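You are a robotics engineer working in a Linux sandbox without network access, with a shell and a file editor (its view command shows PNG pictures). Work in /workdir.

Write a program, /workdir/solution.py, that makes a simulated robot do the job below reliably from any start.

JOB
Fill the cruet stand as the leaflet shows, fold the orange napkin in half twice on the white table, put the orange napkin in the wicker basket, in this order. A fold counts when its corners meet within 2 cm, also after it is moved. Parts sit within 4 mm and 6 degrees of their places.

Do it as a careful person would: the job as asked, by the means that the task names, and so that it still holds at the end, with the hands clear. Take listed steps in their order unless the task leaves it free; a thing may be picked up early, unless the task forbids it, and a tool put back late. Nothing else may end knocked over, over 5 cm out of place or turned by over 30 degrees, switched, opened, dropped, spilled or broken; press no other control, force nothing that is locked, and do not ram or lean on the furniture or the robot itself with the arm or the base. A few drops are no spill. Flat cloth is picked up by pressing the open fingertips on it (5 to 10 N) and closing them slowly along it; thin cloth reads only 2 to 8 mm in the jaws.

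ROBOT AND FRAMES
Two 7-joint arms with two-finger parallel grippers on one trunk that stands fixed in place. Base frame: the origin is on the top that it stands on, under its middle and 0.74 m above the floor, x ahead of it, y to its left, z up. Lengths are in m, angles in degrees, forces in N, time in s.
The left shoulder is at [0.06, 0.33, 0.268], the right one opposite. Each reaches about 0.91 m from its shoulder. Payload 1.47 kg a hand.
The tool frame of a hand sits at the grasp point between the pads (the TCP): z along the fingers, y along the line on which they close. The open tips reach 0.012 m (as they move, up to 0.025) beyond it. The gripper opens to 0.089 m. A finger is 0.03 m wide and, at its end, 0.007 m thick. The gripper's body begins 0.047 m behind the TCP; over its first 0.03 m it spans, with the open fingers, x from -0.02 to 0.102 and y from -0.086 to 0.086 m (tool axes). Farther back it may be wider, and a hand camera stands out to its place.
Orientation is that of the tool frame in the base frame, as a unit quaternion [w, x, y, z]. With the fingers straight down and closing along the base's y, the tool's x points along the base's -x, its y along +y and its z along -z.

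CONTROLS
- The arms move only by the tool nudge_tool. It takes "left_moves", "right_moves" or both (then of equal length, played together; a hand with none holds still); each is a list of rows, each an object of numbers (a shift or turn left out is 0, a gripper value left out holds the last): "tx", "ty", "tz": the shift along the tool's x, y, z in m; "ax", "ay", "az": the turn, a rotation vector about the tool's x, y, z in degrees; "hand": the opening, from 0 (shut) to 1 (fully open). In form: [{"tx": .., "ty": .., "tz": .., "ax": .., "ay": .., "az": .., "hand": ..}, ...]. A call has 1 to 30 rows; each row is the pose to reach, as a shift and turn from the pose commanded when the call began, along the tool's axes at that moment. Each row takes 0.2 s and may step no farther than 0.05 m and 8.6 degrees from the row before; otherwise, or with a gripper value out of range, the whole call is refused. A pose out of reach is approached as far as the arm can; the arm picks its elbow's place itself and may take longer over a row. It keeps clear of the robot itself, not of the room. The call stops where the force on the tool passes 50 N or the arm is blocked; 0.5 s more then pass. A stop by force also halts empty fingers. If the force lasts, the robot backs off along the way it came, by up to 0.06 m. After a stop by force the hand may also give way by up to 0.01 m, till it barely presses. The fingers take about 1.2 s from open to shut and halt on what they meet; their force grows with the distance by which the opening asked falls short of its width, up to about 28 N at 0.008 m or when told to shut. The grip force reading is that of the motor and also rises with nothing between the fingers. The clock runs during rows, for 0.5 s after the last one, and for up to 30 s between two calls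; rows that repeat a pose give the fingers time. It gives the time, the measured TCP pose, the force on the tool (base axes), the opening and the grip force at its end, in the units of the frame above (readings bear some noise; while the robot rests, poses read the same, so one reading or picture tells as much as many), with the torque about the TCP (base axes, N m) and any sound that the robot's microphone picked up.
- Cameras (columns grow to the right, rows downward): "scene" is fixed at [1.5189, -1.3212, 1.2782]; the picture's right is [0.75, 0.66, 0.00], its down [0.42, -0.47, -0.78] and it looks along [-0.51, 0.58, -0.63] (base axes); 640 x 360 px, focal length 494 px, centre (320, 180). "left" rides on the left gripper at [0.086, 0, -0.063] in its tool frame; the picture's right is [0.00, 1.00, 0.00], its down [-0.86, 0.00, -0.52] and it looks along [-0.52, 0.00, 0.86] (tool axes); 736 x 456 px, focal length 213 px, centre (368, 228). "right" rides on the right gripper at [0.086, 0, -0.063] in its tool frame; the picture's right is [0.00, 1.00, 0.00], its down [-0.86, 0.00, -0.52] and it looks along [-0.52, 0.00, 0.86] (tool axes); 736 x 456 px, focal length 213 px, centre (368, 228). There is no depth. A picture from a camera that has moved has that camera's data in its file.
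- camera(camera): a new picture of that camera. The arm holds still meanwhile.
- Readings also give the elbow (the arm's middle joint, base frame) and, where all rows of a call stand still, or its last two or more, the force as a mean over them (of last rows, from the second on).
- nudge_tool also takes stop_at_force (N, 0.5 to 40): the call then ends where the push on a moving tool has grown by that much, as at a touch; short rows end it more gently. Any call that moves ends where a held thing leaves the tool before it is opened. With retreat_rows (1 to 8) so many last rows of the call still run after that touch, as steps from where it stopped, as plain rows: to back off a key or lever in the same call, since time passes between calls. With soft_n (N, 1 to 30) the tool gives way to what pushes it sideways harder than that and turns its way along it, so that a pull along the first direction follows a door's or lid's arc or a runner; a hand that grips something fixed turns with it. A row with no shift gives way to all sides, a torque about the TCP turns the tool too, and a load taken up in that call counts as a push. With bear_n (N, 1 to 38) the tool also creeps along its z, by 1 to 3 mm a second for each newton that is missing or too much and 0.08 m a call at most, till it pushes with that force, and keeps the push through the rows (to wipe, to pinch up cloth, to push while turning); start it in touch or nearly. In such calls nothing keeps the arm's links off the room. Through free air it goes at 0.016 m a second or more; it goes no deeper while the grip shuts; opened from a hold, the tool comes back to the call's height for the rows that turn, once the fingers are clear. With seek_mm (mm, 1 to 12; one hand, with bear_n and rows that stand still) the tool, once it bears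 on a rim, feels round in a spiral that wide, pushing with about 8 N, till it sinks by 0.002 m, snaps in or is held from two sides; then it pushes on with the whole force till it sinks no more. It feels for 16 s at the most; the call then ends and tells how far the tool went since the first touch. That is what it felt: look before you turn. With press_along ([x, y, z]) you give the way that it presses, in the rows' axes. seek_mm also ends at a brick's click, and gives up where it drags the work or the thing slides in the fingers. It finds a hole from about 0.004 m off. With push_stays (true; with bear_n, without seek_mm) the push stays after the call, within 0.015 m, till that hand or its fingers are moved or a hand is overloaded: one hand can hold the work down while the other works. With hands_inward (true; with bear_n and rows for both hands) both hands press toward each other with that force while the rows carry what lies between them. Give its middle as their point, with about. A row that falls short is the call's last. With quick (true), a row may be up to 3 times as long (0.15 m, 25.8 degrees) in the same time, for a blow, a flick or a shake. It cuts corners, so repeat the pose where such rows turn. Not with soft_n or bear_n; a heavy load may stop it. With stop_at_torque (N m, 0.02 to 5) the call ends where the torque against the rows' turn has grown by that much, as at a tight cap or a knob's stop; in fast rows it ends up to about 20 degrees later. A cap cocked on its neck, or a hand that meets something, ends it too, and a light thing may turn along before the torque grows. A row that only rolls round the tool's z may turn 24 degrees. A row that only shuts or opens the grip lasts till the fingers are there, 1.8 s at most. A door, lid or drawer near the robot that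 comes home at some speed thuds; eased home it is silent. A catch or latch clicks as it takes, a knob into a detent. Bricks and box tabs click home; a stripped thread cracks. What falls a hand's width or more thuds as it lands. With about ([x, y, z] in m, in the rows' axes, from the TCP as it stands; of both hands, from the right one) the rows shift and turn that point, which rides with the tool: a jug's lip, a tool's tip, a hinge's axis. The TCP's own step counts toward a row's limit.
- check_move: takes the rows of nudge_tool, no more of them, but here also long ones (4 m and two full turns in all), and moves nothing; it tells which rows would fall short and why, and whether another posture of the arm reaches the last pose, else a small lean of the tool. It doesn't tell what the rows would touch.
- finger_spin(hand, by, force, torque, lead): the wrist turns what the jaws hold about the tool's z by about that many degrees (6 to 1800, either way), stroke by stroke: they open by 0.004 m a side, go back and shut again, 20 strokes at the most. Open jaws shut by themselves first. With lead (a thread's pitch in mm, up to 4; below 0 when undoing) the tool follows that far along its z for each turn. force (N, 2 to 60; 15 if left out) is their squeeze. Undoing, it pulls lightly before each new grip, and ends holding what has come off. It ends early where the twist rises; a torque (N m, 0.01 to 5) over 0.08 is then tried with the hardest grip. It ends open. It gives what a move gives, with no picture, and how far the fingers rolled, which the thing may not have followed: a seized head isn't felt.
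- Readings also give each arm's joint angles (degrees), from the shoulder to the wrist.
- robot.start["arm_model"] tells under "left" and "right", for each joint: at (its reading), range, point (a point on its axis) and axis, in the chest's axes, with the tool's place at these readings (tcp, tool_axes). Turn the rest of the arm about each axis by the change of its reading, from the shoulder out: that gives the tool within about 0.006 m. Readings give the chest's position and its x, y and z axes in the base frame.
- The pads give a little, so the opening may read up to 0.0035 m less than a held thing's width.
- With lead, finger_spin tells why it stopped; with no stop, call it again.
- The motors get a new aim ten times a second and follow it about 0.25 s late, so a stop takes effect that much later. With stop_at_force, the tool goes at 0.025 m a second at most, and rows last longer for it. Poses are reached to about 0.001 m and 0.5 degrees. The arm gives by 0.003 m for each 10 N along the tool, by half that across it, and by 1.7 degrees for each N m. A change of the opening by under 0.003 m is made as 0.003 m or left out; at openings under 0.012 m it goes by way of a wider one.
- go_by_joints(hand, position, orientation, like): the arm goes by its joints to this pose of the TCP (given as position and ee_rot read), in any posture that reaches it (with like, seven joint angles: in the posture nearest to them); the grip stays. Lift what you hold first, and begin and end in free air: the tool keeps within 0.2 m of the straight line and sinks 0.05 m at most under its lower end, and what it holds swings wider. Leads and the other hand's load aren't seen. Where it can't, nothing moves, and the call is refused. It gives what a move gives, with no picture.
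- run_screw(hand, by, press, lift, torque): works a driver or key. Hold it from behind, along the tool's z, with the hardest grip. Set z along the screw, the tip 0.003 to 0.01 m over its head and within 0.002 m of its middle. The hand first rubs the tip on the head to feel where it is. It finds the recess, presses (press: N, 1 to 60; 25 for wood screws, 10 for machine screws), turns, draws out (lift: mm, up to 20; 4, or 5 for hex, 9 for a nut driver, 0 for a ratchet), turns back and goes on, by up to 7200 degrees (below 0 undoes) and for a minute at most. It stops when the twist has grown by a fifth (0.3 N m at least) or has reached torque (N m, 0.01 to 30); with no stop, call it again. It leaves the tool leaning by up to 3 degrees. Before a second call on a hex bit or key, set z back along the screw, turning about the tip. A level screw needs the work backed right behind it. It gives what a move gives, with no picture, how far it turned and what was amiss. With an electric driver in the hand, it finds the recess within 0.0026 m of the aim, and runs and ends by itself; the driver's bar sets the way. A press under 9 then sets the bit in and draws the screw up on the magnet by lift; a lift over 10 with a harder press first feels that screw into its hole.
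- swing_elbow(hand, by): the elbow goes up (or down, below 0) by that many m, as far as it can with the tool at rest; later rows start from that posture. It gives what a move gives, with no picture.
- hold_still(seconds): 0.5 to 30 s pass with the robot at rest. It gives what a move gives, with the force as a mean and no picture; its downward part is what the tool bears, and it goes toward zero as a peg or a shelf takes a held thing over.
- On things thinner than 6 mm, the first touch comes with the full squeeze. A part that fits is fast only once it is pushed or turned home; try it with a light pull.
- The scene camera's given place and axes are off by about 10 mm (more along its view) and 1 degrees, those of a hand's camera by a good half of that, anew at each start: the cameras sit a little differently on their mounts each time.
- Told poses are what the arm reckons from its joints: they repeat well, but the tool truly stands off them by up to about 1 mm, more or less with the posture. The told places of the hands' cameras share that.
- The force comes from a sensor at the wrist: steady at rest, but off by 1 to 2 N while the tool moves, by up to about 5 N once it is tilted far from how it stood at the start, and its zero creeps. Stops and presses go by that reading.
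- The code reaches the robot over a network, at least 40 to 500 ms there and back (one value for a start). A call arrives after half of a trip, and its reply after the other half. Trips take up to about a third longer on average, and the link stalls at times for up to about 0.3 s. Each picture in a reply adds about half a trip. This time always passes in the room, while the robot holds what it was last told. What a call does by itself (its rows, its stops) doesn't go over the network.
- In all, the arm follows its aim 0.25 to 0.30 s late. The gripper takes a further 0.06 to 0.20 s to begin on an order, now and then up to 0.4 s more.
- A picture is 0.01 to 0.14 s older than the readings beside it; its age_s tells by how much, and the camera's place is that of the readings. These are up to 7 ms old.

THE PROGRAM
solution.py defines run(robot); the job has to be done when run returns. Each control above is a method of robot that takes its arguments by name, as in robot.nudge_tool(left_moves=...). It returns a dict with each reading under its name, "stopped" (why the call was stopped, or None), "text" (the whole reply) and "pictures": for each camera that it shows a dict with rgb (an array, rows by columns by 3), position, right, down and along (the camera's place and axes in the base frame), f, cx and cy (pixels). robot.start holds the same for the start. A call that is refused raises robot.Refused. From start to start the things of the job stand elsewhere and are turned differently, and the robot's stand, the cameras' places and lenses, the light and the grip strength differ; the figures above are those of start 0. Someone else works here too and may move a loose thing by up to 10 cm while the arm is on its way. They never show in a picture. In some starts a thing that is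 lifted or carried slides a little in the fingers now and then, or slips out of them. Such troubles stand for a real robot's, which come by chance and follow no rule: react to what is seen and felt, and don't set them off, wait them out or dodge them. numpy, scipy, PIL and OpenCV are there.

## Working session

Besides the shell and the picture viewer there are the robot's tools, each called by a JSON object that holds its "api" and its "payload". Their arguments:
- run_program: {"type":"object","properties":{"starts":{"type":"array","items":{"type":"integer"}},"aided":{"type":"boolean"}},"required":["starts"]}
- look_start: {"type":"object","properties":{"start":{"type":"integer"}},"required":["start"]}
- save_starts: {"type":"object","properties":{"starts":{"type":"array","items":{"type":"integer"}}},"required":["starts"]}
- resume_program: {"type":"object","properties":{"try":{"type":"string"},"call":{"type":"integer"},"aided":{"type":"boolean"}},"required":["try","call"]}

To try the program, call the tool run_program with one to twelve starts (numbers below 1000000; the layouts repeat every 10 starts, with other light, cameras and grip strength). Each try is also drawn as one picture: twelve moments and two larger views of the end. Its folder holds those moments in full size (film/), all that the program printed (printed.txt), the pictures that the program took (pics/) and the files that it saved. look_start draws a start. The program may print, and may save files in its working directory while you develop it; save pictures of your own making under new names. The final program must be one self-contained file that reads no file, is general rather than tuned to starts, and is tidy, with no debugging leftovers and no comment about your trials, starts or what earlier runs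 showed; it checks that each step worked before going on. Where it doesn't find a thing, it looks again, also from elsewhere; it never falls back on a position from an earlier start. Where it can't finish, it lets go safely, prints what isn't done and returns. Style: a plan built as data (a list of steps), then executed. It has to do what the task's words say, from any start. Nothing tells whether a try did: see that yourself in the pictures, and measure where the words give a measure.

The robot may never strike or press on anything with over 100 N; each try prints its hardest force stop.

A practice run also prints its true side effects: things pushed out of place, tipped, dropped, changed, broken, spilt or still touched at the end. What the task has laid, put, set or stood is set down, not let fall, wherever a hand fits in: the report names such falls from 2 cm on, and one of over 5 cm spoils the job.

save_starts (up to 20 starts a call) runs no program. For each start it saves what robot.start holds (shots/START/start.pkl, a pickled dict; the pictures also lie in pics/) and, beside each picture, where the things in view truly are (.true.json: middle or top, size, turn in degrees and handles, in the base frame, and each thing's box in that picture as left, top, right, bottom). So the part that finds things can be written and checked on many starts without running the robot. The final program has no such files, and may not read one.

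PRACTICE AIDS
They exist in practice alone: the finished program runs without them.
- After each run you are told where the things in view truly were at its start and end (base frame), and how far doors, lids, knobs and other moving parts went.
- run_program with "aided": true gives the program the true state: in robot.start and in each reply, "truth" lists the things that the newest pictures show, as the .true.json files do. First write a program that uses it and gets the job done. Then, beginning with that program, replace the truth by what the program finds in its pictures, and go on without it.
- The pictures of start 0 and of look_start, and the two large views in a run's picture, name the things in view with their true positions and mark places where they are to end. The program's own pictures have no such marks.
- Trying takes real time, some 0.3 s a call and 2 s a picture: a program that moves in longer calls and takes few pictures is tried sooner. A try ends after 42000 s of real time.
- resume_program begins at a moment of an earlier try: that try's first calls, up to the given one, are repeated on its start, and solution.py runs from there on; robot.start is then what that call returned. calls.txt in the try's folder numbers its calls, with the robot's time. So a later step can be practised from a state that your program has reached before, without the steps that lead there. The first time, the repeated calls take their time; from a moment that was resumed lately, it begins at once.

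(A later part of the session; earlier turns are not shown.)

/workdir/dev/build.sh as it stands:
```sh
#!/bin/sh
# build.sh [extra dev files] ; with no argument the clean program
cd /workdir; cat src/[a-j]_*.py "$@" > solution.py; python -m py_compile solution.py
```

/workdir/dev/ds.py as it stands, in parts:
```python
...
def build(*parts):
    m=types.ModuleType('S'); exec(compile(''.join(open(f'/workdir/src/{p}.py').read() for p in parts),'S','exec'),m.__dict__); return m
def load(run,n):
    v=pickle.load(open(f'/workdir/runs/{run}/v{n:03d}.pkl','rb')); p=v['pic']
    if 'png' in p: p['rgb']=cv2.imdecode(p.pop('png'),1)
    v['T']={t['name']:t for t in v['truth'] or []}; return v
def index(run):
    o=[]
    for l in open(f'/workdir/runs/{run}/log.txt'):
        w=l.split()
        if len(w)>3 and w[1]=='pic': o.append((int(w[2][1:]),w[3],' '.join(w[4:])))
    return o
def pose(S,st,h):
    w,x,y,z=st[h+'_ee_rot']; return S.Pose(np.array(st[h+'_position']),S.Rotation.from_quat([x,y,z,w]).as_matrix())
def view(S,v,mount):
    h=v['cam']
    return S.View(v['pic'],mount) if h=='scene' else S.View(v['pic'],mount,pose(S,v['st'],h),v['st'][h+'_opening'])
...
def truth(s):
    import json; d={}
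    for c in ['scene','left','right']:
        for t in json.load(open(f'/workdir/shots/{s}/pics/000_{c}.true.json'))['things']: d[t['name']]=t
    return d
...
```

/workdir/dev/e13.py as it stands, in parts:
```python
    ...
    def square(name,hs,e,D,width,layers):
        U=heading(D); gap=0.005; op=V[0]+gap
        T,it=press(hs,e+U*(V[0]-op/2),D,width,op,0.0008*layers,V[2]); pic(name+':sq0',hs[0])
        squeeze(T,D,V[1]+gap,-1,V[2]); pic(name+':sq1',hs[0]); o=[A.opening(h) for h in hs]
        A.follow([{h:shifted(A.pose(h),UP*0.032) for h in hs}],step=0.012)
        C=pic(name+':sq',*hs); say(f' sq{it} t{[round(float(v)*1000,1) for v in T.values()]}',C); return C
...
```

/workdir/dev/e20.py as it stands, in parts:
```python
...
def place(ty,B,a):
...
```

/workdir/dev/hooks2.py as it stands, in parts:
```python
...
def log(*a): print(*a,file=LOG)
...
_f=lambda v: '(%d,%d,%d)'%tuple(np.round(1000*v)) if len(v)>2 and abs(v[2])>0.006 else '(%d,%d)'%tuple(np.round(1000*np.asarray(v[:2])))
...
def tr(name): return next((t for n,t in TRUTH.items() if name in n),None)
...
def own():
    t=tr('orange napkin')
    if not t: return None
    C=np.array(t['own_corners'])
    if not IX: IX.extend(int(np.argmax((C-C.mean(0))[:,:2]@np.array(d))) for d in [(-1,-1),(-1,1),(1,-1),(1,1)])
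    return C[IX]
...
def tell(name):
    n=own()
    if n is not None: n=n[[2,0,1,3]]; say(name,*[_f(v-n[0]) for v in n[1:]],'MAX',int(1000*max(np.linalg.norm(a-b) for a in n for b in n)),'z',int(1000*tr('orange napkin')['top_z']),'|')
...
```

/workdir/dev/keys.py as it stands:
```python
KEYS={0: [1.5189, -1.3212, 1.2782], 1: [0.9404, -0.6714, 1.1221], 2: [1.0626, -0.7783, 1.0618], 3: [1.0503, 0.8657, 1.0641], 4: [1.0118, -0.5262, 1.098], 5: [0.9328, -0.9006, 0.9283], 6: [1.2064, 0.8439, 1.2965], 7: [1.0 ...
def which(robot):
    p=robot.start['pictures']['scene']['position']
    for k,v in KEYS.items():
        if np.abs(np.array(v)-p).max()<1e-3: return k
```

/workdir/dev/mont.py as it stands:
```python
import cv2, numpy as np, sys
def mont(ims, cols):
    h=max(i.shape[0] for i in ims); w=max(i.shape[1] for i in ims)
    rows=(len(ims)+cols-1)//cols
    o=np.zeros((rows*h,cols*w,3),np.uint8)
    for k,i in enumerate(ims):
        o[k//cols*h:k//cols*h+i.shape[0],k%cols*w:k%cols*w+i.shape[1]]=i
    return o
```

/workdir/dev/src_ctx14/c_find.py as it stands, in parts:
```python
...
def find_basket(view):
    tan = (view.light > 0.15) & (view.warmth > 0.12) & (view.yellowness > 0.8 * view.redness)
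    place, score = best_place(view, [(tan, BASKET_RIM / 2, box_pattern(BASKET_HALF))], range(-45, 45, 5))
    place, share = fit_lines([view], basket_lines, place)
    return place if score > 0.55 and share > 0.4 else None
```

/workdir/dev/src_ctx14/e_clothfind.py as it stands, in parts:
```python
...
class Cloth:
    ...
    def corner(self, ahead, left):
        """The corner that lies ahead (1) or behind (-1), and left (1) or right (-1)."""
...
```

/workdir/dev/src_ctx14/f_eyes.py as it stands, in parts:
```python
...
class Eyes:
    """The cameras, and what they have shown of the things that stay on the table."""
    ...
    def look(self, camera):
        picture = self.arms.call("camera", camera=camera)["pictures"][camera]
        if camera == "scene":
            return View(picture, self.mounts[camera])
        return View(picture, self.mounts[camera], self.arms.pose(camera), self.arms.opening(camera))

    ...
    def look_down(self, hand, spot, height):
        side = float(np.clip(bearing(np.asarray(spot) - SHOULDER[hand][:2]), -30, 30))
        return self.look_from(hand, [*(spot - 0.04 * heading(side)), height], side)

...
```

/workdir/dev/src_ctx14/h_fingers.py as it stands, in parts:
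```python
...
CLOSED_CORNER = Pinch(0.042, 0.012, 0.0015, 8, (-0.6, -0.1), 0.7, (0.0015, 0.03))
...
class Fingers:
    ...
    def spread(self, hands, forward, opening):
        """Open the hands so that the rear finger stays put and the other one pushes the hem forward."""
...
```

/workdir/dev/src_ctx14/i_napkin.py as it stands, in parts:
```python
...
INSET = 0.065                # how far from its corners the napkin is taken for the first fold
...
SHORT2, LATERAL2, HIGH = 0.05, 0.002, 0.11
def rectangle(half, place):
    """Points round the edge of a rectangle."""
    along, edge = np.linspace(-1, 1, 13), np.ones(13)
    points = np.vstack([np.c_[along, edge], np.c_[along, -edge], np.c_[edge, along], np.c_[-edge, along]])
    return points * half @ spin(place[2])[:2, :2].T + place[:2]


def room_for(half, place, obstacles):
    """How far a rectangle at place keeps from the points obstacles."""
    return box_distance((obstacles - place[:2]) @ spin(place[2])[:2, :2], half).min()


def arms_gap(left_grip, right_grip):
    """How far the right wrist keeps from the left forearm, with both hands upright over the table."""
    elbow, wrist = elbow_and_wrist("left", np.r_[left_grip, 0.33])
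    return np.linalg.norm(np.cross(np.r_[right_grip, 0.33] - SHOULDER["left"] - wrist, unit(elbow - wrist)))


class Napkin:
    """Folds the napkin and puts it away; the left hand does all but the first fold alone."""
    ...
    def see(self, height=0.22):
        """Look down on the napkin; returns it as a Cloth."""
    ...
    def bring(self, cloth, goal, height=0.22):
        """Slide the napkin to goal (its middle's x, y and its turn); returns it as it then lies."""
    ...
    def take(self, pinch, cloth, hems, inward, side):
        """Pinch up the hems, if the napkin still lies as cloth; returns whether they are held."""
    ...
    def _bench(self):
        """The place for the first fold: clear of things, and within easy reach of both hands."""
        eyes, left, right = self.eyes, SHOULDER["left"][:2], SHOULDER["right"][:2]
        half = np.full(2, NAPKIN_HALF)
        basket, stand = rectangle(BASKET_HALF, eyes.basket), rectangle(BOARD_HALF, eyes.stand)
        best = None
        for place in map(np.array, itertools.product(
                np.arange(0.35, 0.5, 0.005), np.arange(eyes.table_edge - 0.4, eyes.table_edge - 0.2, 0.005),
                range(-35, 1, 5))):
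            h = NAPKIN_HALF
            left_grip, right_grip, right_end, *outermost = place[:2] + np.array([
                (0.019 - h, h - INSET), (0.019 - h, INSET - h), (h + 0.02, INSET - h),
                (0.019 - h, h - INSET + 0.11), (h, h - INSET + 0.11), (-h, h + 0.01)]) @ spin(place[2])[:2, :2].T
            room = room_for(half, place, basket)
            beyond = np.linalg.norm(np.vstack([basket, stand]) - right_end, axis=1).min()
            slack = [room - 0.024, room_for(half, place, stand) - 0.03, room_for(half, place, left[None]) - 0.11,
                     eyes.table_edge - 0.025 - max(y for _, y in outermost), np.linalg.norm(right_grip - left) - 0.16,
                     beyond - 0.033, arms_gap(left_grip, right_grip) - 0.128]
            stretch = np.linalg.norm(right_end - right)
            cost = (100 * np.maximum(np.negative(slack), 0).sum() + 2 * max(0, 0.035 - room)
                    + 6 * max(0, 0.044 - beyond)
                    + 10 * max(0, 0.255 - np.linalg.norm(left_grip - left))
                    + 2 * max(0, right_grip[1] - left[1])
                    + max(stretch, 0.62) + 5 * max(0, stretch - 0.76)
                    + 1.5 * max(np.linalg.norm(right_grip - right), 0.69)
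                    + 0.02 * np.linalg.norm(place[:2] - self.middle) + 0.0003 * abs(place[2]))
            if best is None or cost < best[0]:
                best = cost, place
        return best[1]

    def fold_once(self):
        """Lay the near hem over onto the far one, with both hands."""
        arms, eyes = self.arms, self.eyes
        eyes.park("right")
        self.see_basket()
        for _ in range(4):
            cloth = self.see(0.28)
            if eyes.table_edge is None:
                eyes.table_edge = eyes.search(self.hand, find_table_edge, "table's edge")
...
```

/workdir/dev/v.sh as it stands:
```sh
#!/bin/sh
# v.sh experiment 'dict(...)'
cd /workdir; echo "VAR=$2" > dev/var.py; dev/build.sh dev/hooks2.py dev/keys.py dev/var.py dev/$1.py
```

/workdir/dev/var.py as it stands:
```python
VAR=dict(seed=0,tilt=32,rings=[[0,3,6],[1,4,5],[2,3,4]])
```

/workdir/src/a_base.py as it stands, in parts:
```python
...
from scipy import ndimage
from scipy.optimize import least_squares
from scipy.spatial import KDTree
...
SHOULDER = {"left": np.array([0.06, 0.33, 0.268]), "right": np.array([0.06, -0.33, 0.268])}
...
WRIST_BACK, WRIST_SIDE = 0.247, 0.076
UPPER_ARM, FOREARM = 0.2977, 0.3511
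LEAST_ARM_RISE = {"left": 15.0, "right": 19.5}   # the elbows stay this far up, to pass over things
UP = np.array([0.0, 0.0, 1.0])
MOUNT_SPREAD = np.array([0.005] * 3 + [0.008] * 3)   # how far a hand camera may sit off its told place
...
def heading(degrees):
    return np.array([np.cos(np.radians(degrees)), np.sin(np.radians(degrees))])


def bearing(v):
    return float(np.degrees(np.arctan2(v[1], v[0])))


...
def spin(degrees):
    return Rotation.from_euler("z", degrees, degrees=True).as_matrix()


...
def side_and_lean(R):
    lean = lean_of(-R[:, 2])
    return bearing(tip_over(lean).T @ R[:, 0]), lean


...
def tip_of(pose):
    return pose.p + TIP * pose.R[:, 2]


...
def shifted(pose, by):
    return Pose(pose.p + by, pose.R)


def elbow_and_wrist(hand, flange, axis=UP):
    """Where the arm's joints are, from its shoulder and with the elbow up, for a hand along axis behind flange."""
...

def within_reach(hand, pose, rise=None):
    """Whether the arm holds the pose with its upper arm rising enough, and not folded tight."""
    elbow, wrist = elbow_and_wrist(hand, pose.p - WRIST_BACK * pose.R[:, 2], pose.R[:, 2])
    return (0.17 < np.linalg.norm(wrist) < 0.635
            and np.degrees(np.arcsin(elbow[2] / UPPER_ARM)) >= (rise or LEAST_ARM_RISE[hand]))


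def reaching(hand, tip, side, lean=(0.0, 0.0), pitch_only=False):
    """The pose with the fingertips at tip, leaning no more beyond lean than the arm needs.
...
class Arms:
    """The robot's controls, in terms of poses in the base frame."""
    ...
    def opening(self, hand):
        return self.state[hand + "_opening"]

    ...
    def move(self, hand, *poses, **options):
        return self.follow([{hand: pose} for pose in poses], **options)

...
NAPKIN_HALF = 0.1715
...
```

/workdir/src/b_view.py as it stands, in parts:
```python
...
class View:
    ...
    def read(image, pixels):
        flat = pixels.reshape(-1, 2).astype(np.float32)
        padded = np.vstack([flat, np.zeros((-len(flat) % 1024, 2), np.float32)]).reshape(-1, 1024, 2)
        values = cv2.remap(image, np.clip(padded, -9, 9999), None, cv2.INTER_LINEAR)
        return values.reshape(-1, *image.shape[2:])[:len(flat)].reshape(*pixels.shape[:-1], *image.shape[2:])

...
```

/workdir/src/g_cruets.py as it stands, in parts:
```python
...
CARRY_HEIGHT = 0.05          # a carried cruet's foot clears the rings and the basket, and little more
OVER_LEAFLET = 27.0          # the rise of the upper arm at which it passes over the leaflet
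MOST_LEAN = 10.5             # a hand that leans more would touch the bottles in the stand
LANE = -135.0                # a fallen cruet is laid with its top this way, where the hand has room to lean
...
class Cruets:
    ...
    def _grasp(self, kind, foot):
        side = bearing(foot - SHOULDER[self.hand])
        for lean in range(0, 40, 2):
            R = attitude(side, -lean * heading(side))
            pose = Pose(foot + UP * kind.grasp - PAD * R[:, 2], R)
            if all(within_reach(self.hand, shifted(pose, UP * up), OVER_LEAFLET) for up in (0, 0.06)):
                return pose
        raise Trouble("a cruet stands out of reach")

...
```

```bash
cd /workdir; cat > dev/e36.py <<'E'

def run(robot):
    arms=Arms(robot); eyes=Eyes(arms); eyes.mounts['left'][:]=np.array(VAR['mount'])/1000; eyes.table_edge=VAR['edge']; eyes.stand=np.array(VAR['stand'])
    N=Napkin(arms,eyes); F=N.fingers; hand='left'; eyes.look(hand); eyes.look('scene'); IX.extend(VAR['ix'])
    t=tr('wicker basket'); basket=eyes.basket=np.r_[t['centre'][:2],(t['yaw']+45)%90-45]
    N.middle=np.array(tr('orange napkin')['centre'][:2]); N.facing=45
    frame=spin(basket[2])[:2,:2]
    def note(k):
        eyes.look(hand); eyes.look('scene'); n=own(); tip=tip_of(arms.pose(hand)); a=bearing(n.mean(0)[:2]-tip[:2])-45
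        print(k,'a%d'%a,'z%d'%(1000*n[3,2]),*[_f((n[k]-n[3])@spin(a)) for k in(1,0,2)],'o%.1f'%(1000*arms.opening(hand)))
    turn=VAR.get('turn',40); H=VAR.get('high',HIGH)
    cloth=N.bring(N.see(.17),np.r_[basket[:2]+frame@VAR.get('at',[0,.292]),basket[2]+turn],.17)
    forward=heading(cloth.turn-135); corner=cloth.corner(-1,-1); corner=corner+forward*((cloth.rim-corner)@forward).max()
    P=CLOSED_CORNER._replace(**VAR.get('pinch',{}))
    print(N.take(P,cloth,{hand:corner},-forward,cloth.turn-45)); note('pinched')
    grip,via=tip_of(arms.pose(hand))[:2],basket[:2]+frame@VAR.get('via',[0.03,0.07])
    diagonal=heading(basket[2]-135); end=basket[:2]+diagonal*(0.132-P.depth)
    def at(place,height,turned=1.0): return reaching(hand,np.r_[place,height],cloth.turn-45+turned*(basket[2]-cloth.turn))
    arms.move(hand,at(grip,0.04,0),step=0.008); note('lift')
    arms.move(hand,at(grip+0.01*forward,min(H,0.075),0),at((grip+via)/2,H,0),step=.012); note('rim')
    arms.move(hand,at(via,H,0.6),step=.012); note('via')
    arms.move(hand,at(end-0.075*diagonal,H),step=0.012); note('over')
    arms.move(hand,at(end-0.025*diagonal,0.055),step=.01); note('low')
    arms.move(hand,at(end,0.018),step=0.01); note('down')
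    F.spread([hand],diagonal,0.036); eyes.look_down(hand,basket[:2],0.2); tell('END'); print(*OUT)
E
python - <<'E'
import sys; sys.path.insert(0,'/workdir/dev')
from ds import *
for r in ('048_start30','048_start39'):
  for n,c,t in index(r):
    if t.startswith('fold_once/see/'):
        C=np.array(load(r,n)['T']['orange napkin']['own_corners']); print(r,[int(np.argmax((C-C.mean(0))[:,:2]@np.array(d))) for d in [(-1,-1),(-1,1),(1,-1),(1,1)]]); break
  print(load(r,n)['T']['wicker basket'])
E
grep "## mounts" runs/048_start39/log.txt; grep -n "put_in_basket/bring/see/look_down$" runs/048_start39/log.txt; grep "## see" runs/048_start39/log.txt | tail -1 | cut -c1-150
```

```text
048_start30 [3, 2, 0, 1]
{'name': 'wicker basket', 'centre': [0.7, 0.006, 0.019], 'size': [0.24, 0.24, 0.038], 'yaw': 94.0, 'tilt': 0, 'foot_top_z': [0.0, 0.038]}
048_start39 [3, 2, 0, 1]
{'name': 'wicker basket', 'centre': [0.706, -0.089, 0.019], 'size': [0.24, 0.24, 0.038], 'yaw': 88.0, 'tilt': 0, 'foot_top_z': [0.0, 0.038]}
## mounts {'scene': [0.0, 0.0, 0.0, 0.0, 0.0, 0.0], 'left': [1.8, -5.5, 9.3, -9.9, -0.2, 2.6], 'right': [1.6, 5.9, -2.3, -2.6, 13.9, -2.0]} [ 0.46444314 -0.23530551  1.58596226] (0,1)
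301:271 pic v056 left put_in_basket/bring/see/look_down
## see [0.715 0.204] 37.7 [0.183 0.176] ['(-25,-231)', '(-134,-101)', '(111,-123)', '(4,2)'] edge 0.4780000000000003 own [[0.723, 0.319, 0.003], [0.72
```

```bash
cd /workdir; dev/v.sh e36 "dict(mount=[-6.7,-3.5,1.5,5.3,2.0,0.8],edge=.577,stand=[.485,-.144,0],ix=[3,2,0,1])"
```

```text
(no output)
```

{"api": "resume_program", "payload": {"try": "048_start30", "call": 282, "aided": true}}

```text
start 30: the program crashed; ended at 535 s after 2 calls; force stops 0; side effects: none; picture: runs/049_start30/film.png
truly, at the start (base frame, m): cruet stand middle [0.485, -0.145, 0.082], turned 90.0 degrees; table oil bottle middle [0.676, -0.338, 0.068], turned 81.0 degrees; green sauce bottle middle [0.765, -0.353, 0.068], turned 81.0 degrees; table vinegar bottle middle [0.587, -0.323, 0.068], turned 81.0 degrees; table salt shaker middle [0.629, -0.406, 0.037], turned 81.0 degrees; table pepper shaker middle [0.767, -0.429, 0.037], turned 81.0 degrees; table paprika shaker middle [0.56, -0.394, 0.037], turned 81.0 degrees; toothpick holder middle [0.698, -0.418, 0.037], turned 81.0 degrees; orange napkin middle [0.663, 0.375, 0.0], its own corners [[0.838, 0.196, 0.001], [0.839, 0.54, 0.001], [0.497, 0.547, 0.001], [0.496, 0.203, 0.001]], 100% lying open; white table top [0.39, -0.025, 0.0], turned 90.0 degrees; wicker basket inside top [0.7, 0.006, 0.004], turned 94.0 degrees; cruet leaflet middle [0.229, -0.368, 0.133], turned 86.0 degrees
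truly, at the end (base frame, m): cruet stand middle [0.486, -0.145, 0.082], turned 90.0 degrees; table oil bottle middle [0.462, -0.216, 0.078], turned 81.0 degrees; green sauce bottle middle [0.461, -0.145, 0.078], turned 82.0 degrees; table vinegar bottle middle [0.462, -0.072, 0.078], turned 79.0 degrees; table salt shaker middle [0.528, -0.228, 0.047], turned 88.0 degrees; table pepper shaker middle [0.528, -0.172, 0.047], turned 89.0 degrees; table paprika shaker middle [0.528, -0.116, 0.047], turned -122.0 degrees; toothpick holder middle [0.528, -0.06, 0.047], turned 84.0 degrees; orange napkin middle [0.678, 0.3, 0.004], its own corners [[0.68, 0.414, 0.003], [0.676, 0.413, 0.001], [0.68, 0.413, 0.002], [0.671, 0.413, 0.002]], 27% lying open; white table top [0.39, -0.025, 0.0], turned 90.0 degrees; wicker basket inside top [0.7, 0.006, 0.004], turned 94.0 degrees; cruet leaflet middle [0.229, -0.368, 0.133], turned 86.0 degrees; brown cruet tray middle [0.671, -0.37, 0.006], turned 81.0 degrees; wicker basket middle [0.7, 0.006, 0.019], turned 94.0 degrees
truly, parts that move: burger press plunger slides from 0 (shut) to 85 (open) mm: -0 at the start, -0 to -0 on the way, -0 at the end; take-away box inner wall turns from 90 (shut) to 0 (open) degrees: 0 at the start, 0 to 0 on the way, 0 at the end; salad spinner basket turns from 0 (shut) to 360 (open) degrees: -0 at the start, -0 to -0 on the way, -0 at the end; salad spinner lid turns from 0 (shut) to 105 (open) degrees: -0 at the start, -0 to -0 on the way, -0 at the end; salad spinner crank turns from 0 (shut) to 360 (open) degrees: -0 at the start, -0 to -0 on the way, -0 at the end
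Traceback (most recent call last):
  File "solution.py", line 1799, in run
    t=tr('wicker basket'); basket=eyes.basket=np.r_[t['centre'][:2],(t['yaw']+45)%90-45]
                                                    ~^^^^^^^^^^
KeyError: 'centre'
```

```bash
cd /workdir; sed -i "s/t=tr('wicker basket')/t=TRUTH['wicker basket']/" dev/e36.py; dev/v.sh e36 "dict(mount=[-6.7,-3.5,1.5,5.3,2.0,0.8],edge=.577,stand=[.485,-.144,0],ix=[3,2,0,1])"
```

```text
(no output)
```

{"api": "resume_program", "payload": {"try": "048_start30", "call": 282, "aided": true}}

```text
start 30: the program ran to its end; ended at 580 s after 38 calls; force stops 0; side effects: none; picture: runs/050_start30/film.png
truly, at the start (base frame, m): cruet stand middle [0.485, -0.145, 0.082], turned 90.0 degrees; table oil bottle middle [0.676, -0.338, 0.068], turned 81.0 degrees; green sauce bottle middle [0.765, -0.353, 0.068], turned 81.0 degrees; table vinegar bottle middle [0.587, -0.323, 0.068], turned 81.0 degrees; table salt shaker middle [0.629, -0.406, 0.037], turned 81.0 degrees; table pepper shaker middle [0.767, -0.429, 0.037], turned 81.0 degrees; table paprika shaker middle [0.56, -0.394, 0.037], turned 81.0 degrees; toothpick holder middle [0.698, -0.418, 0.037], turned 81.0 degrees; orange napkin middle [0.663, 0.375, 0.0], its own corners [[0.838, 0.196, 0.001], [0.839, 0.54, 0.001], [0.497, 0.547, 0.001], [0.496, 0.203, 0.001]], 100% lying open; white table top [0.39, -0.025, 0.0], turned 90.0 degrees; wicker basket inside top [0.7, 0.006, 0.004], turned 94.0 degrees; cruet leaflet middle [0.229, -0.368, 0.133], turned 86.0 degrees
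truly, at the end (base frame, m): cruet stand middle [0.486, -0.145, 0.082], turned 90.0 degrees; table oil bottle middle [0.462, -0.216, 0.078], turned 81.0 degrees; green sauce bottle middle [0.461, -0.145, 0.078], turned 82.0 degrees; table vinegar bottle middle [0.462, -0.072, 0.078], turned 79.0 degrees; table salt shaker middle [0.528, -0.228, 0.047], turned 88.0 degrees; table pepper shaker middle [0.528, -0.172, 0.047], turned 89.0 degrees; table paprika shaker middle [0.528, -0.116, 0.047], turned -122.0 degrees; toothpick holder middle [0.528, -0.06, 0.047], turned 84.0 degrees; orange napkin middle [0.699, -0.015, 0.008], its own corners [[0.789, 0.058, 0.006], [0.779, 0.071, 0.005], [0.78, 0.066, 0.006], [0.775, 0.061, 0.007]], 27% lying open; white table top [0.39, -0.025, 0.0], turned 90.0 degrees; wicker basket inside top [0.7, 0.006, 0.004], turned 94.0 degrees; wicker basket middle [0.7, 0.006, 0.019], turned 94.0 degrees; cruet leaflet middle [0.229, -0.368, 0.133], turned 86.0 degrees; brown cruet tray middle [0.671, -0.37, 0.006], turned 81.0 degrees
True
pinched a42 z1 (3,-3) (-4,2) (4,-3) o3.6
lift a40 z1 (3,-3) (-4,2) (3,-3) o3.2
rim a32 z1 (3,-3) (-4,0) (5,-2) o3.2
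via a22 z1 (4,-3) (0,-8) (10,-10) o3.2
over a-2 z5 (2,-1) (-2,-7) (11,-6) o3.2
low a-1 z5 (2,-1) (-3,-7) (11,-8) o3.2
down a-2 z5 (1,-4) (-3,-9) (11,-11) o3.6
o 3.6  END (-14,3) (-9,8) (-10,13) MAX 16 z 34 |
```

```bash
cd /workdir/dev; cat > t31.py <<'E'
from ds import *
run=sys.argv[1]; ix=[(n,c) for n,c,t in index(run) if 'note' in t]
L=[load(run,n)['pic']['rgb'][60:420,170:570,::-1] for n,c in ix if c=='left']
S=build('a_base','b_view'); R=[]
for n,c in ix:
    if c=='scene':
        v=load(run,n); p=v['pic']; d=np.array(v['T']['wicker basket']['centre'])+[0,.1,.03]-p['position']; z=d@p['along']; u,w=int(p['cx']+p['f']*(d@p['right'])/z),int(p['cy']+p['f']*(d@p['down'])/z)
        R.append(cv2.resize(cv2.getRectSubPix(p['rgb'],(200,150),(u,w)),(400,300),interpolation=cv2.INTER_CUBIC)[...,::-1])
k=[1,2,3,4]
cv2.imwrite('/tmp/a.png',np.vstack([np.hstack([L[i] for i in k]),np.hstack([R[i] for i in k])]))
E
python t31.py 050_start30
```

```text
(no output)
```

View /tmp/a.png

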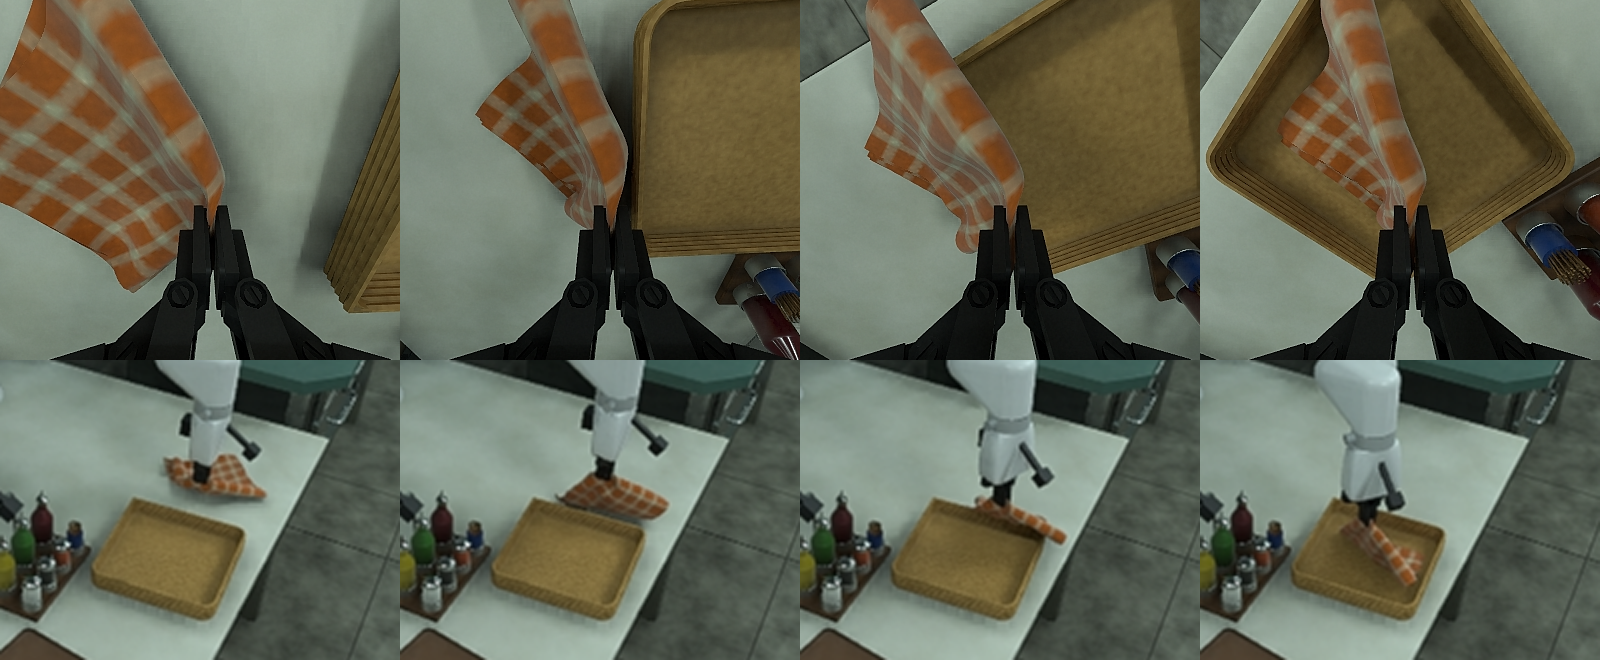

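```bash
cd /workdir; B="mount=[-6.7,-3.5,1.5,5.3,2.0,0.8],edge=.577,stand=[.485,-.144,0],ix=[3,2,0,1]"; echo "$B" > dev/b30; dev/v.sh e36 "dict($B,high=.062)"
```

```text
(no output)
```

{"api": "resume_program", "payload": {"try": "048_start30", "call": 282, "aided": true}}

```text
start 30: the program ran to its end; ended at 583 s after 40 calls; force stops 0; side effects: none; picture: runs/051_start30/film.png
truly, at the start (base frame, m): cruet stand middle [0.485, -0.145, 0.082], turned 90.0 degrees; table oil bottle middle [0.676, -0.338, 0.068], turned 81.0 degrees; green sauce bottle middle [0.765, -0.353, 0.068], turned 81.0 degrees; table vinegar bottle middle [0.587, -0.323, 0.068], turned 81.0 degrees; table salt shaker middle [0.629, -0.406, 0.037], turned 81.0 degrees; table pepper shaker middle [0.767, -0.429, 0.037], turned 81.0 degrees; table paprika shaker middle [0.56, -0.394, 0.037], turned 81.0 degrees; toothpick holder middle [0.698, -0.418, 0.037], turned 81.0 degrees; orange napkin middle [0.663, 0.375, 0.0], its own corners [[0.838, 0.196, 0.001], [0.839, 0.54, 0.001], [0.497, 0.547, 0.001], [0.496, 0.203, 0.001]], 100% lying open; white table top [0.39, -0.025, 0.0], turned 90.0 degrees; wicker basket inside top [0.7, 0.006, 0.004], turned 94.0 degrees; cruet leaflet middle [0.229, -0.368, 0.133], turned 86.0 degrees
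truly, at the end (base frame, m): cruet stand middle [0.486, -0.145, 0.082], turned 90.0 degrees; table oil bottle middle [0.462, -0.216, 0.078], turned 81.0 degrees; green sauce bottle middle [0.461, -0.145, 0.078], turned 82.0 degrees; table vinegar bottle middle [0.462, -0.072, 0.078], turned 79.0 degrees; table salt shaker middle [0.528, -0.228, 0.047], turned 88.0 degrees; table pepper shaker middle [0.528, -0.172, 0.047], turned 89.0 degrees; table paprika shaker middle [0.528, -0.116, 0.047], turned -122.0 degrees; toothpick holder middle [0.528, -0.06, 0.047], turned 84.0 degrees; orange napkin middle [0.695, -0.016, 0.008], its own corners [[0.779, 0.063, 0.006], [0.773, 0.071, 0.005], [0.773, 0.068, 0.006], [0.766, 0.065, 0.007]], 27% lying open; white table top [0.39, -0.025, 0.0], turned 90.0 degrees; wicker basket inside top [0.7, 0.006, 0.004], turned 94.0 degrees; wicker basket middle [0.7, 0.006, 0.019], turned 94.0 degrees; cruet leaflet middle [0.229, -0.368, 0.133], turned 86.0 degrees; brown cruet tray middle [0.671, -0.37, 0.006], turned 81.0 degrees
True
pinched a43 z1 (3,-3) (-3,3) (4,-3) o6.0
lift a41 z1 (3,-3) (-4,0) (5,-4) o2.8
rim a38 z1 (3,-3) (-4,-1) (5,-4) o2.8
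via a28 z1 (3,-3) (-3,-2) (8,-4) o2.8
over a9 z12 (2,-2) (-5,-4) (8,-5) o2.8
low a0 z5 (0,-3) (-7,-6) (5,-7) o2.8
down a0 z5 (0,-4) (-6,-7) (6,-8) o2.8
o 6.0  END (-13,2) (-6,5) (-6,8) MAX 13 z 31 |
```

```bash
cd /workdir; dev/v.sh e36 "dict($(cat dev/b30),high=.17)"
```

```text
(no output)
```

{"api": "resume_program", "payload": {"try": "048_start30", "call": 282, "aided": true}}

```text
start 30: the program ran to its end; ended at 584 s after 40 calls; force stops 0; side effects: none; picture: runs/052_start30/film.png
truly, at the start (base frame, m): cruet stand middle [0.485, -0.145, 0.082], turned 90.0 degrees; table oil bottle middle [0.676, -0.338, 0.068], turned 81.0 degrees; green sauce bottle middle [0.765, -0.353, 0.068], turned 81.0 degrees; table vinegar bottle middle [0.587, -0.323, 0.068], turned 81.0 degrees; table salt shaker middle [0.629, -0.406, 0.037], turned 81.0 degrees; table pepper shaker middle [0.767, -0.429, 0.037], turned 81.0 degrees; table paprika shaker middle [0.56, -0.394, 0.037], turned 81.0 degrees; toothpick holder middle [0.698, -0.418, 0.037], turned 81.0 degrees; orange napkin middle [0.663, 0.375, 0.0], its own corners [[0.838, 0.196, 0.001], [0.839, 0.54, 0.001], [0.497, 0.547, 0.001], [0.496, 0.203, 0.001]], 100% lying open; white table top [0.39, -0.025, 0.0], turned 90.0 degrees; wicker basket inside top [0.7, 0.006, 0.004], turned 94.0 degrees; cruet leaflet middle [0.229, -0.368, 0.133], turned 86.0 degrees
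truly, at the end (base frame, m): cruet stand middle [0.486, -0.145, 0.082], turned 90.0 degrees; table oil bottle middle [0.462, -0.216, 0.078], turned 81.0 degrees; green sauce bottle middle [0.461, -0.145, 0.078], turned 82.0 degrees; table vinegar bottle middle [0.462, -0.072, 0.078], turned 79.0 degrees; table salt shaker middle [0.528, -0.228, 0.047], turned 88.0 degrees; table pepper shaker middle [0.528, -0.172, 0.047], turned 89.0 degrees; table paprika shaker middle [0.528, -0.116, 0.047], turned -122.0 degrees; toothpick holder middle [0.528, -0.06, 0.047], turned 84.0 degrees; orange napkin middle [0.671, -0.047, 0.02], its own corners [[0.727, 0.008, 0.005], [0.714, 0.009, 0.005], [0.7, 0.007, 0.006], [0.713, 0.0, 0.007]], 14% lying open; white table top [0.39, -0.025, 0.0], turned 90.0 degrees; wicker basket inside top [0.7, 0.006, 0.004], turned 94.0 degrees; wicker basket middle [0.7, 0.006, 0.019], turned 94.0 degrees; cruet leaflet middle [0.229, -0.368, 0.133], turned 86.0 degrees; brown cruet tray middle [0.671, -0.37, 0.006], turned 81.0 degrees
True
pinched a43 z1 (2,-3) (-4,3) (4,-2) o2.8
lift a42 z1 (3,-3) (-3,3) (4,-1) o2.8
rim a29 z1 (2,-1) (-3,1) (13,4) o2.8
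via a-36 z5 (-2,-10) (4,-7) (8,5) o2.8
over a-16 z5 (-13,-8) (-2,-9) (6,-2) o2.8
low a-2 z5 (-15,-4) (-4,-9) (9,-4) o2.8
down a-1 z5 (-14,-3) (-2,-9) (10,-2) o2.8
o 2.8  END (-14,-8) (-27,-1) (-13,1) MAX 27 z 57 |
```

```bash
cd /workdir/dev; ls ../shots | tr '\n' ' '; cat > t32.py <<'E'
from ds import *
import os
S=build('a_base','b_view','c_find','d_cruetfind','e_clothfind','f_eyes','g_cruets','h_fingers','i_napkin')
TY={2:-.125,8:-.125,9:-.125,0:-.025,6:-.025,7:-.025,5:.025,1:.075,4:.125,3:.175}
for s in sorted(map(int,os.listdir('../shots'))):
    if s%10 not in (1,3,4): continue
    T=truth(s); f=lambda n: np.r_[T[n]['centre'][:2],(T[n]['yaw']+45)%90-45]
    class E: basket=f('wicker basket'); stand=f('cruet stand'); table_edge=TY[s%10]+.602
    N=S.Napkin.__new__(S.Napkin); N.eyes=E; N.middle=np.array(T['orange napkin']['centre'][:2])
    b=N._bench(); h=S.NAPKIN_HALF; end=b[:2]+S.spin(b[2])[:2,:2]@[h+.026,S.INSET-h-.008]
    try: l='%.0f'%np.linalg.norm(S.side_and_lean(S.reaching('right',np.r_[end,.0065],b[2]+90).R)[1])
    except S.Trouble: l='X'
    print(s,E.basket.round(3),E.stand.round(3),b.round(3),'stretch %.3f'%np.linalg.norm(end-S.SHOULDER['right'][:2]),'lean',l)
E
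python t32.py; python - <<'E'
import sys; sys.path.insert(0,'/workdir/dev')
from ds import *
r='048_start24'
for n,c,t in index(r):
    v=load(r,n)
    if 'wicker basket' in v['T'] and (n<2 or 'fold' in t): print(n,t,v['T']['wicker basket']['centre'],v['T']['wicker basket']['yaw'])
E
```

```text
0 1 10 11 12 13 14 15 16 17 18 19 2 20 22 23 24 25 28 29 3 32 38 39 4 5 6 7 8 9 1 calibrate/_calibrate [0.699, 0.159, 0.019] 95.0
39 fold_once/see_basket/search [0.699, 0.159, 0.019] 95.0
40 fold_once/see_basket/search [0.699, 0.159, 0.019] 95.0
41 fold_once/see_basket/look_down [0.699, 0.159, 0.019] 95.0
42 fold_once/see/search [0.699, 0.159, 0.019] 95.0Traceback (most recent call last):
  File "/workdir/dev/t32.py", line 8, in <module>
    class E: basket=f('wicker basket'); stand=f('cruet stand'); table_edge=TY[s%10]+.602
  File "/workdir/dev/t32.py", line 8, in E
    class E: basket=f('wicker basket'); stand=f('cruet stand'); table_edge=TY[s%10]+.602
                    ~^^^^^^^^^^^^^^^^^
  File "/workdir/dev/t32.py", line 7, in <lambda>
    T=truth(s); f=lambda n: np.r_[T[n]['centre'][:2],(T[n]['yaw']+45)%90-45]
                                  ~^^^
KeyError: 'wicker basket'
```

```bash
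cd /workdir/dev; sed -i "s/    T=truth(s); f=/    T=truth(s)\n    if 'wicker basket' not in T or 'orange napkin' not in T: continue\n    f=/" t32.py; python t32.py; grep -H "## bench" ../runs/04[23]_start{3,13,4}/log.txt
```

```text
14 [0.699 0.159 5.   ] [0.485 0.005 0.   ] [  0.4     0.377 -20.   ] stretch 0.721 lean 6
24 [0.699 0.159 5.   ] [0.485 0.005 0.   ] [  0.4     0.377 -20.   ] stretch 0.721 lean 6
../runs/042_start3/log.txt:## bench [  0.395   0.405 -15.   ]
../runs/043_start3/log.txt:## bench [  0.395   0.405 -15.   ]
../runs/042_start13/log.txt:## bench [  0.395   0.402 -15.   ]
../runs/043_start13/log.txt:## bench [  0.395   0.405 -15.   ]
../runs/042_start4/log.txt:## bench [  0.4     0.376 -20.   ]
../runs/043_start4/log.txt:## bench [  0.4     0.374 -20.   ]
```

```bash
cd /workdir/dev; grep -H "## mounts" ../runs/048_*/log.txt | sed 's/.*runs.//; s/.log.*}//' ; python - <<'E'
from ds import *
import os
for r in sorted(os.listdir('../runs')):
    if r[:3] not in ('029','048'): continue
    first={}; moved={}
    for n,c,t in index(r):
        try: v=load(r,n)
        except Exception: continue
        for k,T in v['T'].items():
            if 'centre' not in T or not any(w in k for w in ('stand','basket','tray','leaflet')): continue
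            first.setdefault(k,T['centre']); d=np.array(T['centre'])-first[k]
            if np.linalg.norm(d)>.01 and k not in moved: moved[k]=(n,t[-30:],d.round(3).tolist())
    if moved: print(r,moved)
E
```

```text
048_start13 [0.48735309 0.10334755 0.46387262] (0,-1)
048_start2 [ 0.48523201 -0.24994245  0.50615629] (0,-1)
048_start21 [ 0.48441303 -0.04435751 -0.06904159] (-1,1)
048_start23 [0.46600603 0.05210902 0.80501014] (0,0)
048_start24 [ 0.48549598  0.00525968 -0.04687077] (0,0)
048_start27 [ 0.48564886 -0.14535942  0.01612744] (1,0)
048_start29 [ 0.46402667 -0.23589806  1.62022438] (0,0)
048_start30 [ 0.4850705  -0.14437615  0.05025974] (0,1)
048_start38 [ 0.47279629 -0.24122144 -1.39199077] (1,1)
048_start39 [ 0.46444314 -0.23530551  1.58596226] (0,1)
048_start5 [ 0.48501317 -0.09568133  0.03688437] (0,-1)
048_start6 [ 0.48542125 -0.14538299 -0.19260906] (0,0)
048_start13 {'cruet stand': (1, 'calibrate/_calibrate', [0.021, 0.052, 0.0])}
```

```bash
cd /workdir/dev; grep -A45 "^def find_basket" ../src/c_find.py; python - <<'E'
from ds import *
import os
S=build('a_base','b_view','c_find')
for r in sorted(os.listdir('../runs')):
    if r[:3] not in ('048',): continue
    o=[]
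    for n,c,t in index(r):
        if 'see_basket/look_down' in t:
            v=load(r,n); b=S.find_basket(view(S,v,v['mount'])); T=v['T']['wicker basket']
            o.append(None if b is None else (np.r_[(b[:2]-T['centre'][:2])*1000,b[2]-((T['yaw']+45)%90-45)]).round(1).tolist())
    print(r,o)
E
grep -n "fold_once/see_basket\|fold_once/park" ../runs/048_start24/log.txt | cut -c1-200
```

```text
def find_basket(view):
    tan = (view.light > 0.15) & (view.warmth > 0.12) & (view.yellowness > 0.8 * view.redness)
    place, score = best_place(view, [(tan, BASKET_RIM / 2, box_pattern(BASKET_HALF))], range(-45, 45, 5))
    place, share = fit_lines([view], basket_lines, place)
    return place if score > 0.55 and share > 0.4 else None
048_start13 []
048_start2 [[-1.2, 0.6, 0.4], [-1.8, 0.4, 0.1]]
048_start21 [[-1.9, 2.5, -0.5], [-1.9, 2.8, -0.6]]
048_start23 [[-0.3, 2.1, 0.1], [-0.5, 2.1, 0.1]]
048_start24 [[-2.6, 2.4, -0.5]]
048_start27 [[-0.1, 1.7, -0.3], [-0.5, 1.8, -0.3]]
048_start29 [[-1.7, 1.0, 0.0], [-1.6, 1.2, 0.1]]
048_start30 [[-1.0, 1.9, 0.1], [-1.0, 2.2, 0.1]]
048_start38 [[-1.4, 1.8, 0.2], [-0.7, 1.3, 0.3]]
048_start39 [[-0.7, 1.9, 0.0], [-0.8, 2.3, -0.0]]
048_start5 [[-0.6, 0.3, 0.3], [-0.9, 0.2, 0.2]]
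048_start6 [[-0.3, 0.8, -0.7], [-0.3, 0.8, -0.6]]
187:169 333.3 fold_once/park/rise   R5 [0.5268, 0.0881, 0.2041] F[0.2, 0.2, 0.0] M[-0.03, 0.03, 0.0] o0.0456 g0.0 J[50.1, 32.6, -11.6, 76.7, 6.7, 71.0, 38.1]  
188:170 337.4 fold_once/park/glide   R16 [0.5006, -0.2988, 0.3073] F[-0.1, -0.2, 0.4] M[0.03, -0.01, 0.01] o0.0456 g0.1 J[30.8, -8.2, -24.9, 112.0, -3.7, 75.4, 7.0]  
189:171 pic v039 left fold_once/see_basket/search
190:172 pic v040 scene fold_once/see_basket/search
191:173 341.4 fold_once/see_basket/look_down/glide   L8 [0.5931, 0.2963, 0.2686] F[0.7, -0.8, -0.4] M[0.11, 0.06, 0.03] o0.0888 g0.0 J[-121.4, 4.4, 126.1, 119.8, -5.4, 43.2, 3.9]  
192:174 pic v041 left fold_once/see_basket/look_down
```

```bash
cd /workdir/dev; cat > t33.py <<'E'
from ds import *
S=build('a_base','b_view','c_find','d_cruetfind','e_clothfind','f_eyes','g_cruets','h_fingers','i_napkin')
from numpy.linalg import norm
def terms(E,place):
    left,right=S.SHOULDER['left'][:2],S.SHOULDER['right'][:2]; h=S.NAPKIN_HALF; I=S.INSET; half=np.full(2,h); place=np.array(place)
    basket,stand=S.rectangle(S.BASKET_HALF,E.basket),S.rectangle(S.BOARD_HALF,E.stand)
    lg,rg,re,*out=place[:2]+np.array([(.019-h,h-I),(.019-h,I-h),(h+.02,I-h),(.019-h,h-I+.11),(h,h-I+.11),(-h,h+.01)])@S.spin(place[2])[:2,:2].T
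    return {k:round(1000*v) for k,v in dict(room=S.room_for(half,place,basket),stand=S.room_for(half,place,stand),sh=S.room_for(half,place,left[None]),edge=E.table_edge-max(y for _,y in out),rg=norm(rg-left),beyond=norm(np.vstack([basket,stand])-re,axis=1).min(),gap=S.arms_gap(lg,rg),lg=norm(lg-left),stretch=norm(re-right),rgs=norm(rg-right)).items()}
CASES={'4':([.699,.159,5],[.485,.005,0],.727),'4b':([.6964,.1614,4.5],[.485,.005,0],.727),'3':([.705,.18,0],[.466,.052,.8],.777),'3m':([.705,.18,0],[.487,.103,.5],.777),'4m':([.6964,.1614,4.5],[.485,.1,0],.727)}
for s in (3,13,23):
    T=truth(s)
    if 'wicker basket' in T: b=T['wicker basket']; CASES['3'][0][:]=CASES['3m'][0][:]=[*b['centre'][:2],(b['yaw']+45)%90-45]
for k,(b,s,e) in CASES.items():
    class E: basket=np.array(b); stand=np.array(s); table_edge=e
    N=S.Napkin.__new__(S.Napkin); N.eyes=E; N.middle=np.array([.65,e-.2]); p=N._bench(); print(k,b,p.round(3),terms(E,p))
    if k=='4b': print('   ',terms(E,[.4,.377,-20]),terms(E,[.395,.382,-20]))
E
python t33.py
```

```text
4 [0.699, 0.159, 5] [  0.4     0.377 -20.   ] {'room': 25, 'stand': 43, 'sh': 132, 'edge': 94, 'rg': 160, 'beyond': 31, 'gap': 128, 'lg': 307, 'stretch': 726, 'rgs': 678}
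4b [0.6964, 0.1614, 4.5] [ 0.385  0.432 -5.   ] {'room': 24, 'stand': 132, 'sh': 143, 'edge': 66, 'rg': 164, 'beyond': 38, 'gap': 137, 'lg': 287, 'stretch': 816, 'rgs': 689}
    {'room': 22, 'stand': 43, 'sh': 132, 'edge': 94, 'rg': 160, 'beyond': 29, 'gap': 128, 'lg': 307, 'stretch': 726, 'rgs': 678} {'room': 28, 'stand': 48, 'sh': 126, 'edge': 89, 'rg': 155, 'beyond': 34, 'gap': 125, 'lg': 306, 'stretch': 726, 'rgs': 682}
3 [0.705, 0.18, 0] [  0.395   0.402 -15.   ] {'room': 38, 'stand': 30, 'sh': 133, 'edge': 126, 'rg': 160, 'beyond': 34, 'gap': 129, 'lg': 304, 'stretch': 761, 'rgs': 688}
3m [0.705, 0.18, 0] [0.375 0.437 0.   ] {'room': 38, 'stand': 52, 'sh': 144, 'edge': 123, 'rg': 163, 'beyond': 36, 'gap': 142, 'lg': 268, 'stretch': 832, 'rgs': 680}
4m [0.6964, 0.1614, 4.5] [ 0.385  0.432 -5.   ] {'room': 24, 'stand': 37, 'sh': 143, 'edge': 66, 'rg': 164, 'beyond': 38, 'gap': 137, 'lg': 287, 'stretch': 816, 'rgs': 689}
```

```bash
cd /workdir; rm -rf dev/src_ctx15; cp -r src dev/src_ctx15; python - <<'E'
import re
def sub(f,a,b):
    s=open('src/'+f).read(); assert s.count(a)==1,(f,a,s.count(a)); open('src/'+f,'w').write(s.replace(a,b))
sub('a_base.py','''LEAST_ARM_RISE = {"left": 15.0, "right": 19.5}   # the elbows stay this far up, to pass over things
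''','''LEAST_RISE = 15.0            # the upper arms rise this much, to pass over things
OVER_LEAFLET = 26.5          # and the right one, seen from the side, this much
''')
sub('a_base.py','''def within_reach(hand, pose, rise=None):
    """Whether the arm holds the pose with its upper arm rising enough, and not folded tight."""
    elbow, wrist = elbow_and_wrist(hand, pose.p - WRIST_BACK * pose.R[:, 2], pose.R[:, 2])
    return (0.17 < np.linalg.norm(wrist) < 0.635
            and np.degrees(np.arcsin(elbow[2] / UPPER_ARM)) >= (rise or LEAST_ARM_RISE[hand]))
''','''def within_reach(hand, pose, over=OVER_LEAFLET):
    """Whether the arm holds the pose with its upper arm rising enough, and not folded tight."""
    elbow, wrist = elbow_and_wrist(hand, pose.p - WRIST_BACK * pose.R[:, 2], pose.R[:, 2])
    return (0.17 < np.linalg.norm(wrist) < 0.635 and np.degrees(np.arcsin(elbow[2] / UPPER_ARM)) >= LEAST_RISE
            and (hand == "left" or bearing(elbow[[0, 2]]) >= over))
''')
sub('a_base.py','from scipy.optimize import least_squares','from scipy.optimize import differential_evolution, least_squares')
sub('g_cruets.py','''OVER_LEAFLET = 27.0          # the rise of the upper arm at which it passes over the leaflet
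''','')
sub('g_cruets.py','shifted(pose, UP * up), OVER_LEAFLET) for up','shifted(pose, UP * up)) for up')
s=open('src/i_napkin.py').read()
a=s.index('        best = None\n'); b=s.index('    def fold_once')
s=s[:a]+'''
        def cost(place):
            h = NAPKIN_HALF
            left_grip, right_grip, right_end, *outermost = place[:2] + np.array([
                (0.019 - h, h - INSET), (0.019 - h, INSET - h), (h + 0.02, INSET - h),
                (0.019 - h, h - INSET + 0.11), (h, h - INSET + 0.11), (-h, h + 0.01)]) @ spin(place[2])[:2, :2].T
            room = room_for(half, place, basket)
            beyond = np.linalg.norm(np.vstack([basket, stand]) - right_end, axis=1).min()
            stretch = np.linalg.norm(right_end - right)
            spare = [room - 0.024, room_for(half, place, stand) - 0.03, room_for(half, place, left[None]) - 0.11,
                     eyes.table_edge - 0.025 - max(y for _, y in outermost), np.linalg.norm(right_grip - left) - 0.16,
                     beyond - 0.033, arms_gap(left_grip, right_grip) - 0.128, 0.815 - stretch]
            return (np.square(np.minimum(spare, 0) / 0.008).sum() + 2 * max(0, 0.035 - room)
                    + 6 * max(0, 0.044 - beyond)
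                    + 10 * max(0, 0.255 - np.linalg.norm(left_grip - left))
                    + 2 * max(0, right_grip[1] - left[1])
                    + max(stretch, 0.62) + 5 * max(0, stretch - 0.76)
                    + 1.5 * max(np.linalg.norm(right_grip - right), 0.69) + 0.0003 * abs(place[2]))

        bounds = (0.35, 0.5), (eyes.table_edge - 0.4, eyes.table_edge - 0.2), (-35, 0)
        return differential_evolution(cost, bounds, "rand1bin", popsize=20, tol=2e-4, seed=0, polish=False).x

'''+s[b:]
open('src/i_napkin.py','w').write(s)
E
cd dev; cat >> t33.py <<'E'
import time
for r in '2 21 23 24 27 29 30 38 39 5 6'.split():
    r='048_start'+r
    n=[n for n,c,t in index(r) if 'see_basket/look_down' in t][0]; v=load(r,n); T=v['T']; f=lambda n: np.r_[T[n]['centre'][:2],(T[n]['yaw']+45)%90-45]
    L=open(f'../runs/{r}/log.txt').read(); st=np.array(L.split('## mounts')[1].split('} [')[1].split(']')[0].split(),float)
    class E: basket=S.find_basket(view(S,v,v['mount'])); stand=st; table_edge=float(L.split(' edge ')[1].split()[0])
    N.eyes=E; t=time.time(); p=N._bench(); t=time.time()-t; h=S.NAPKIN_HALF; end=p[:2]+S.spin(p[2])[:2,:2]@[h+.028,S.INSET-h-.008]
    print(r,L.split('## bench')[1].split('\n')[0],p.round(3),list(terms(E,p).values()),'%.1fs'%t,'lean',np.linalg.norm(S.side_and_lean(S.reaching('right',np.r_[end,.0065],p[2]+90).R)[1]).round())
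for d in (.76,.78,.8,.81,.82,.83,.84):
    try: print(d,np.linalg.norm(S.side_and_lean(S.reaching('right',np.r_[S.SHOULDER['right'][:2]+d*S.heading(51),.0065],85).R)[1]).round(),end='; ')
    except S.Trouble: print(d,'X')
E
python t33.py
```

```text
Traceback (most recent call last):
TypeError: Napkin._bench.<locals>.cost() takes 1 positional argument but 9 were given

The above exception was the direct cause of the following exception:

Traceback (most recent call last):
  File "/workdir/dev/t33.py", line 15, in <module>
    N=S.Napkin.__new__(S.Napkin); N.eyes=E; N.middle=np.array([.65,e-.2]); p=N._bench(); print(k,b,p.round(3),terms(E,p))
                                                                             ~~~~~~~~^^
  File "S", line 1554, in _bench
RuntimeError: The map-like callable must be of the form f(func, iterable), returning a sequence of numbers the same length as 'iterable'
```

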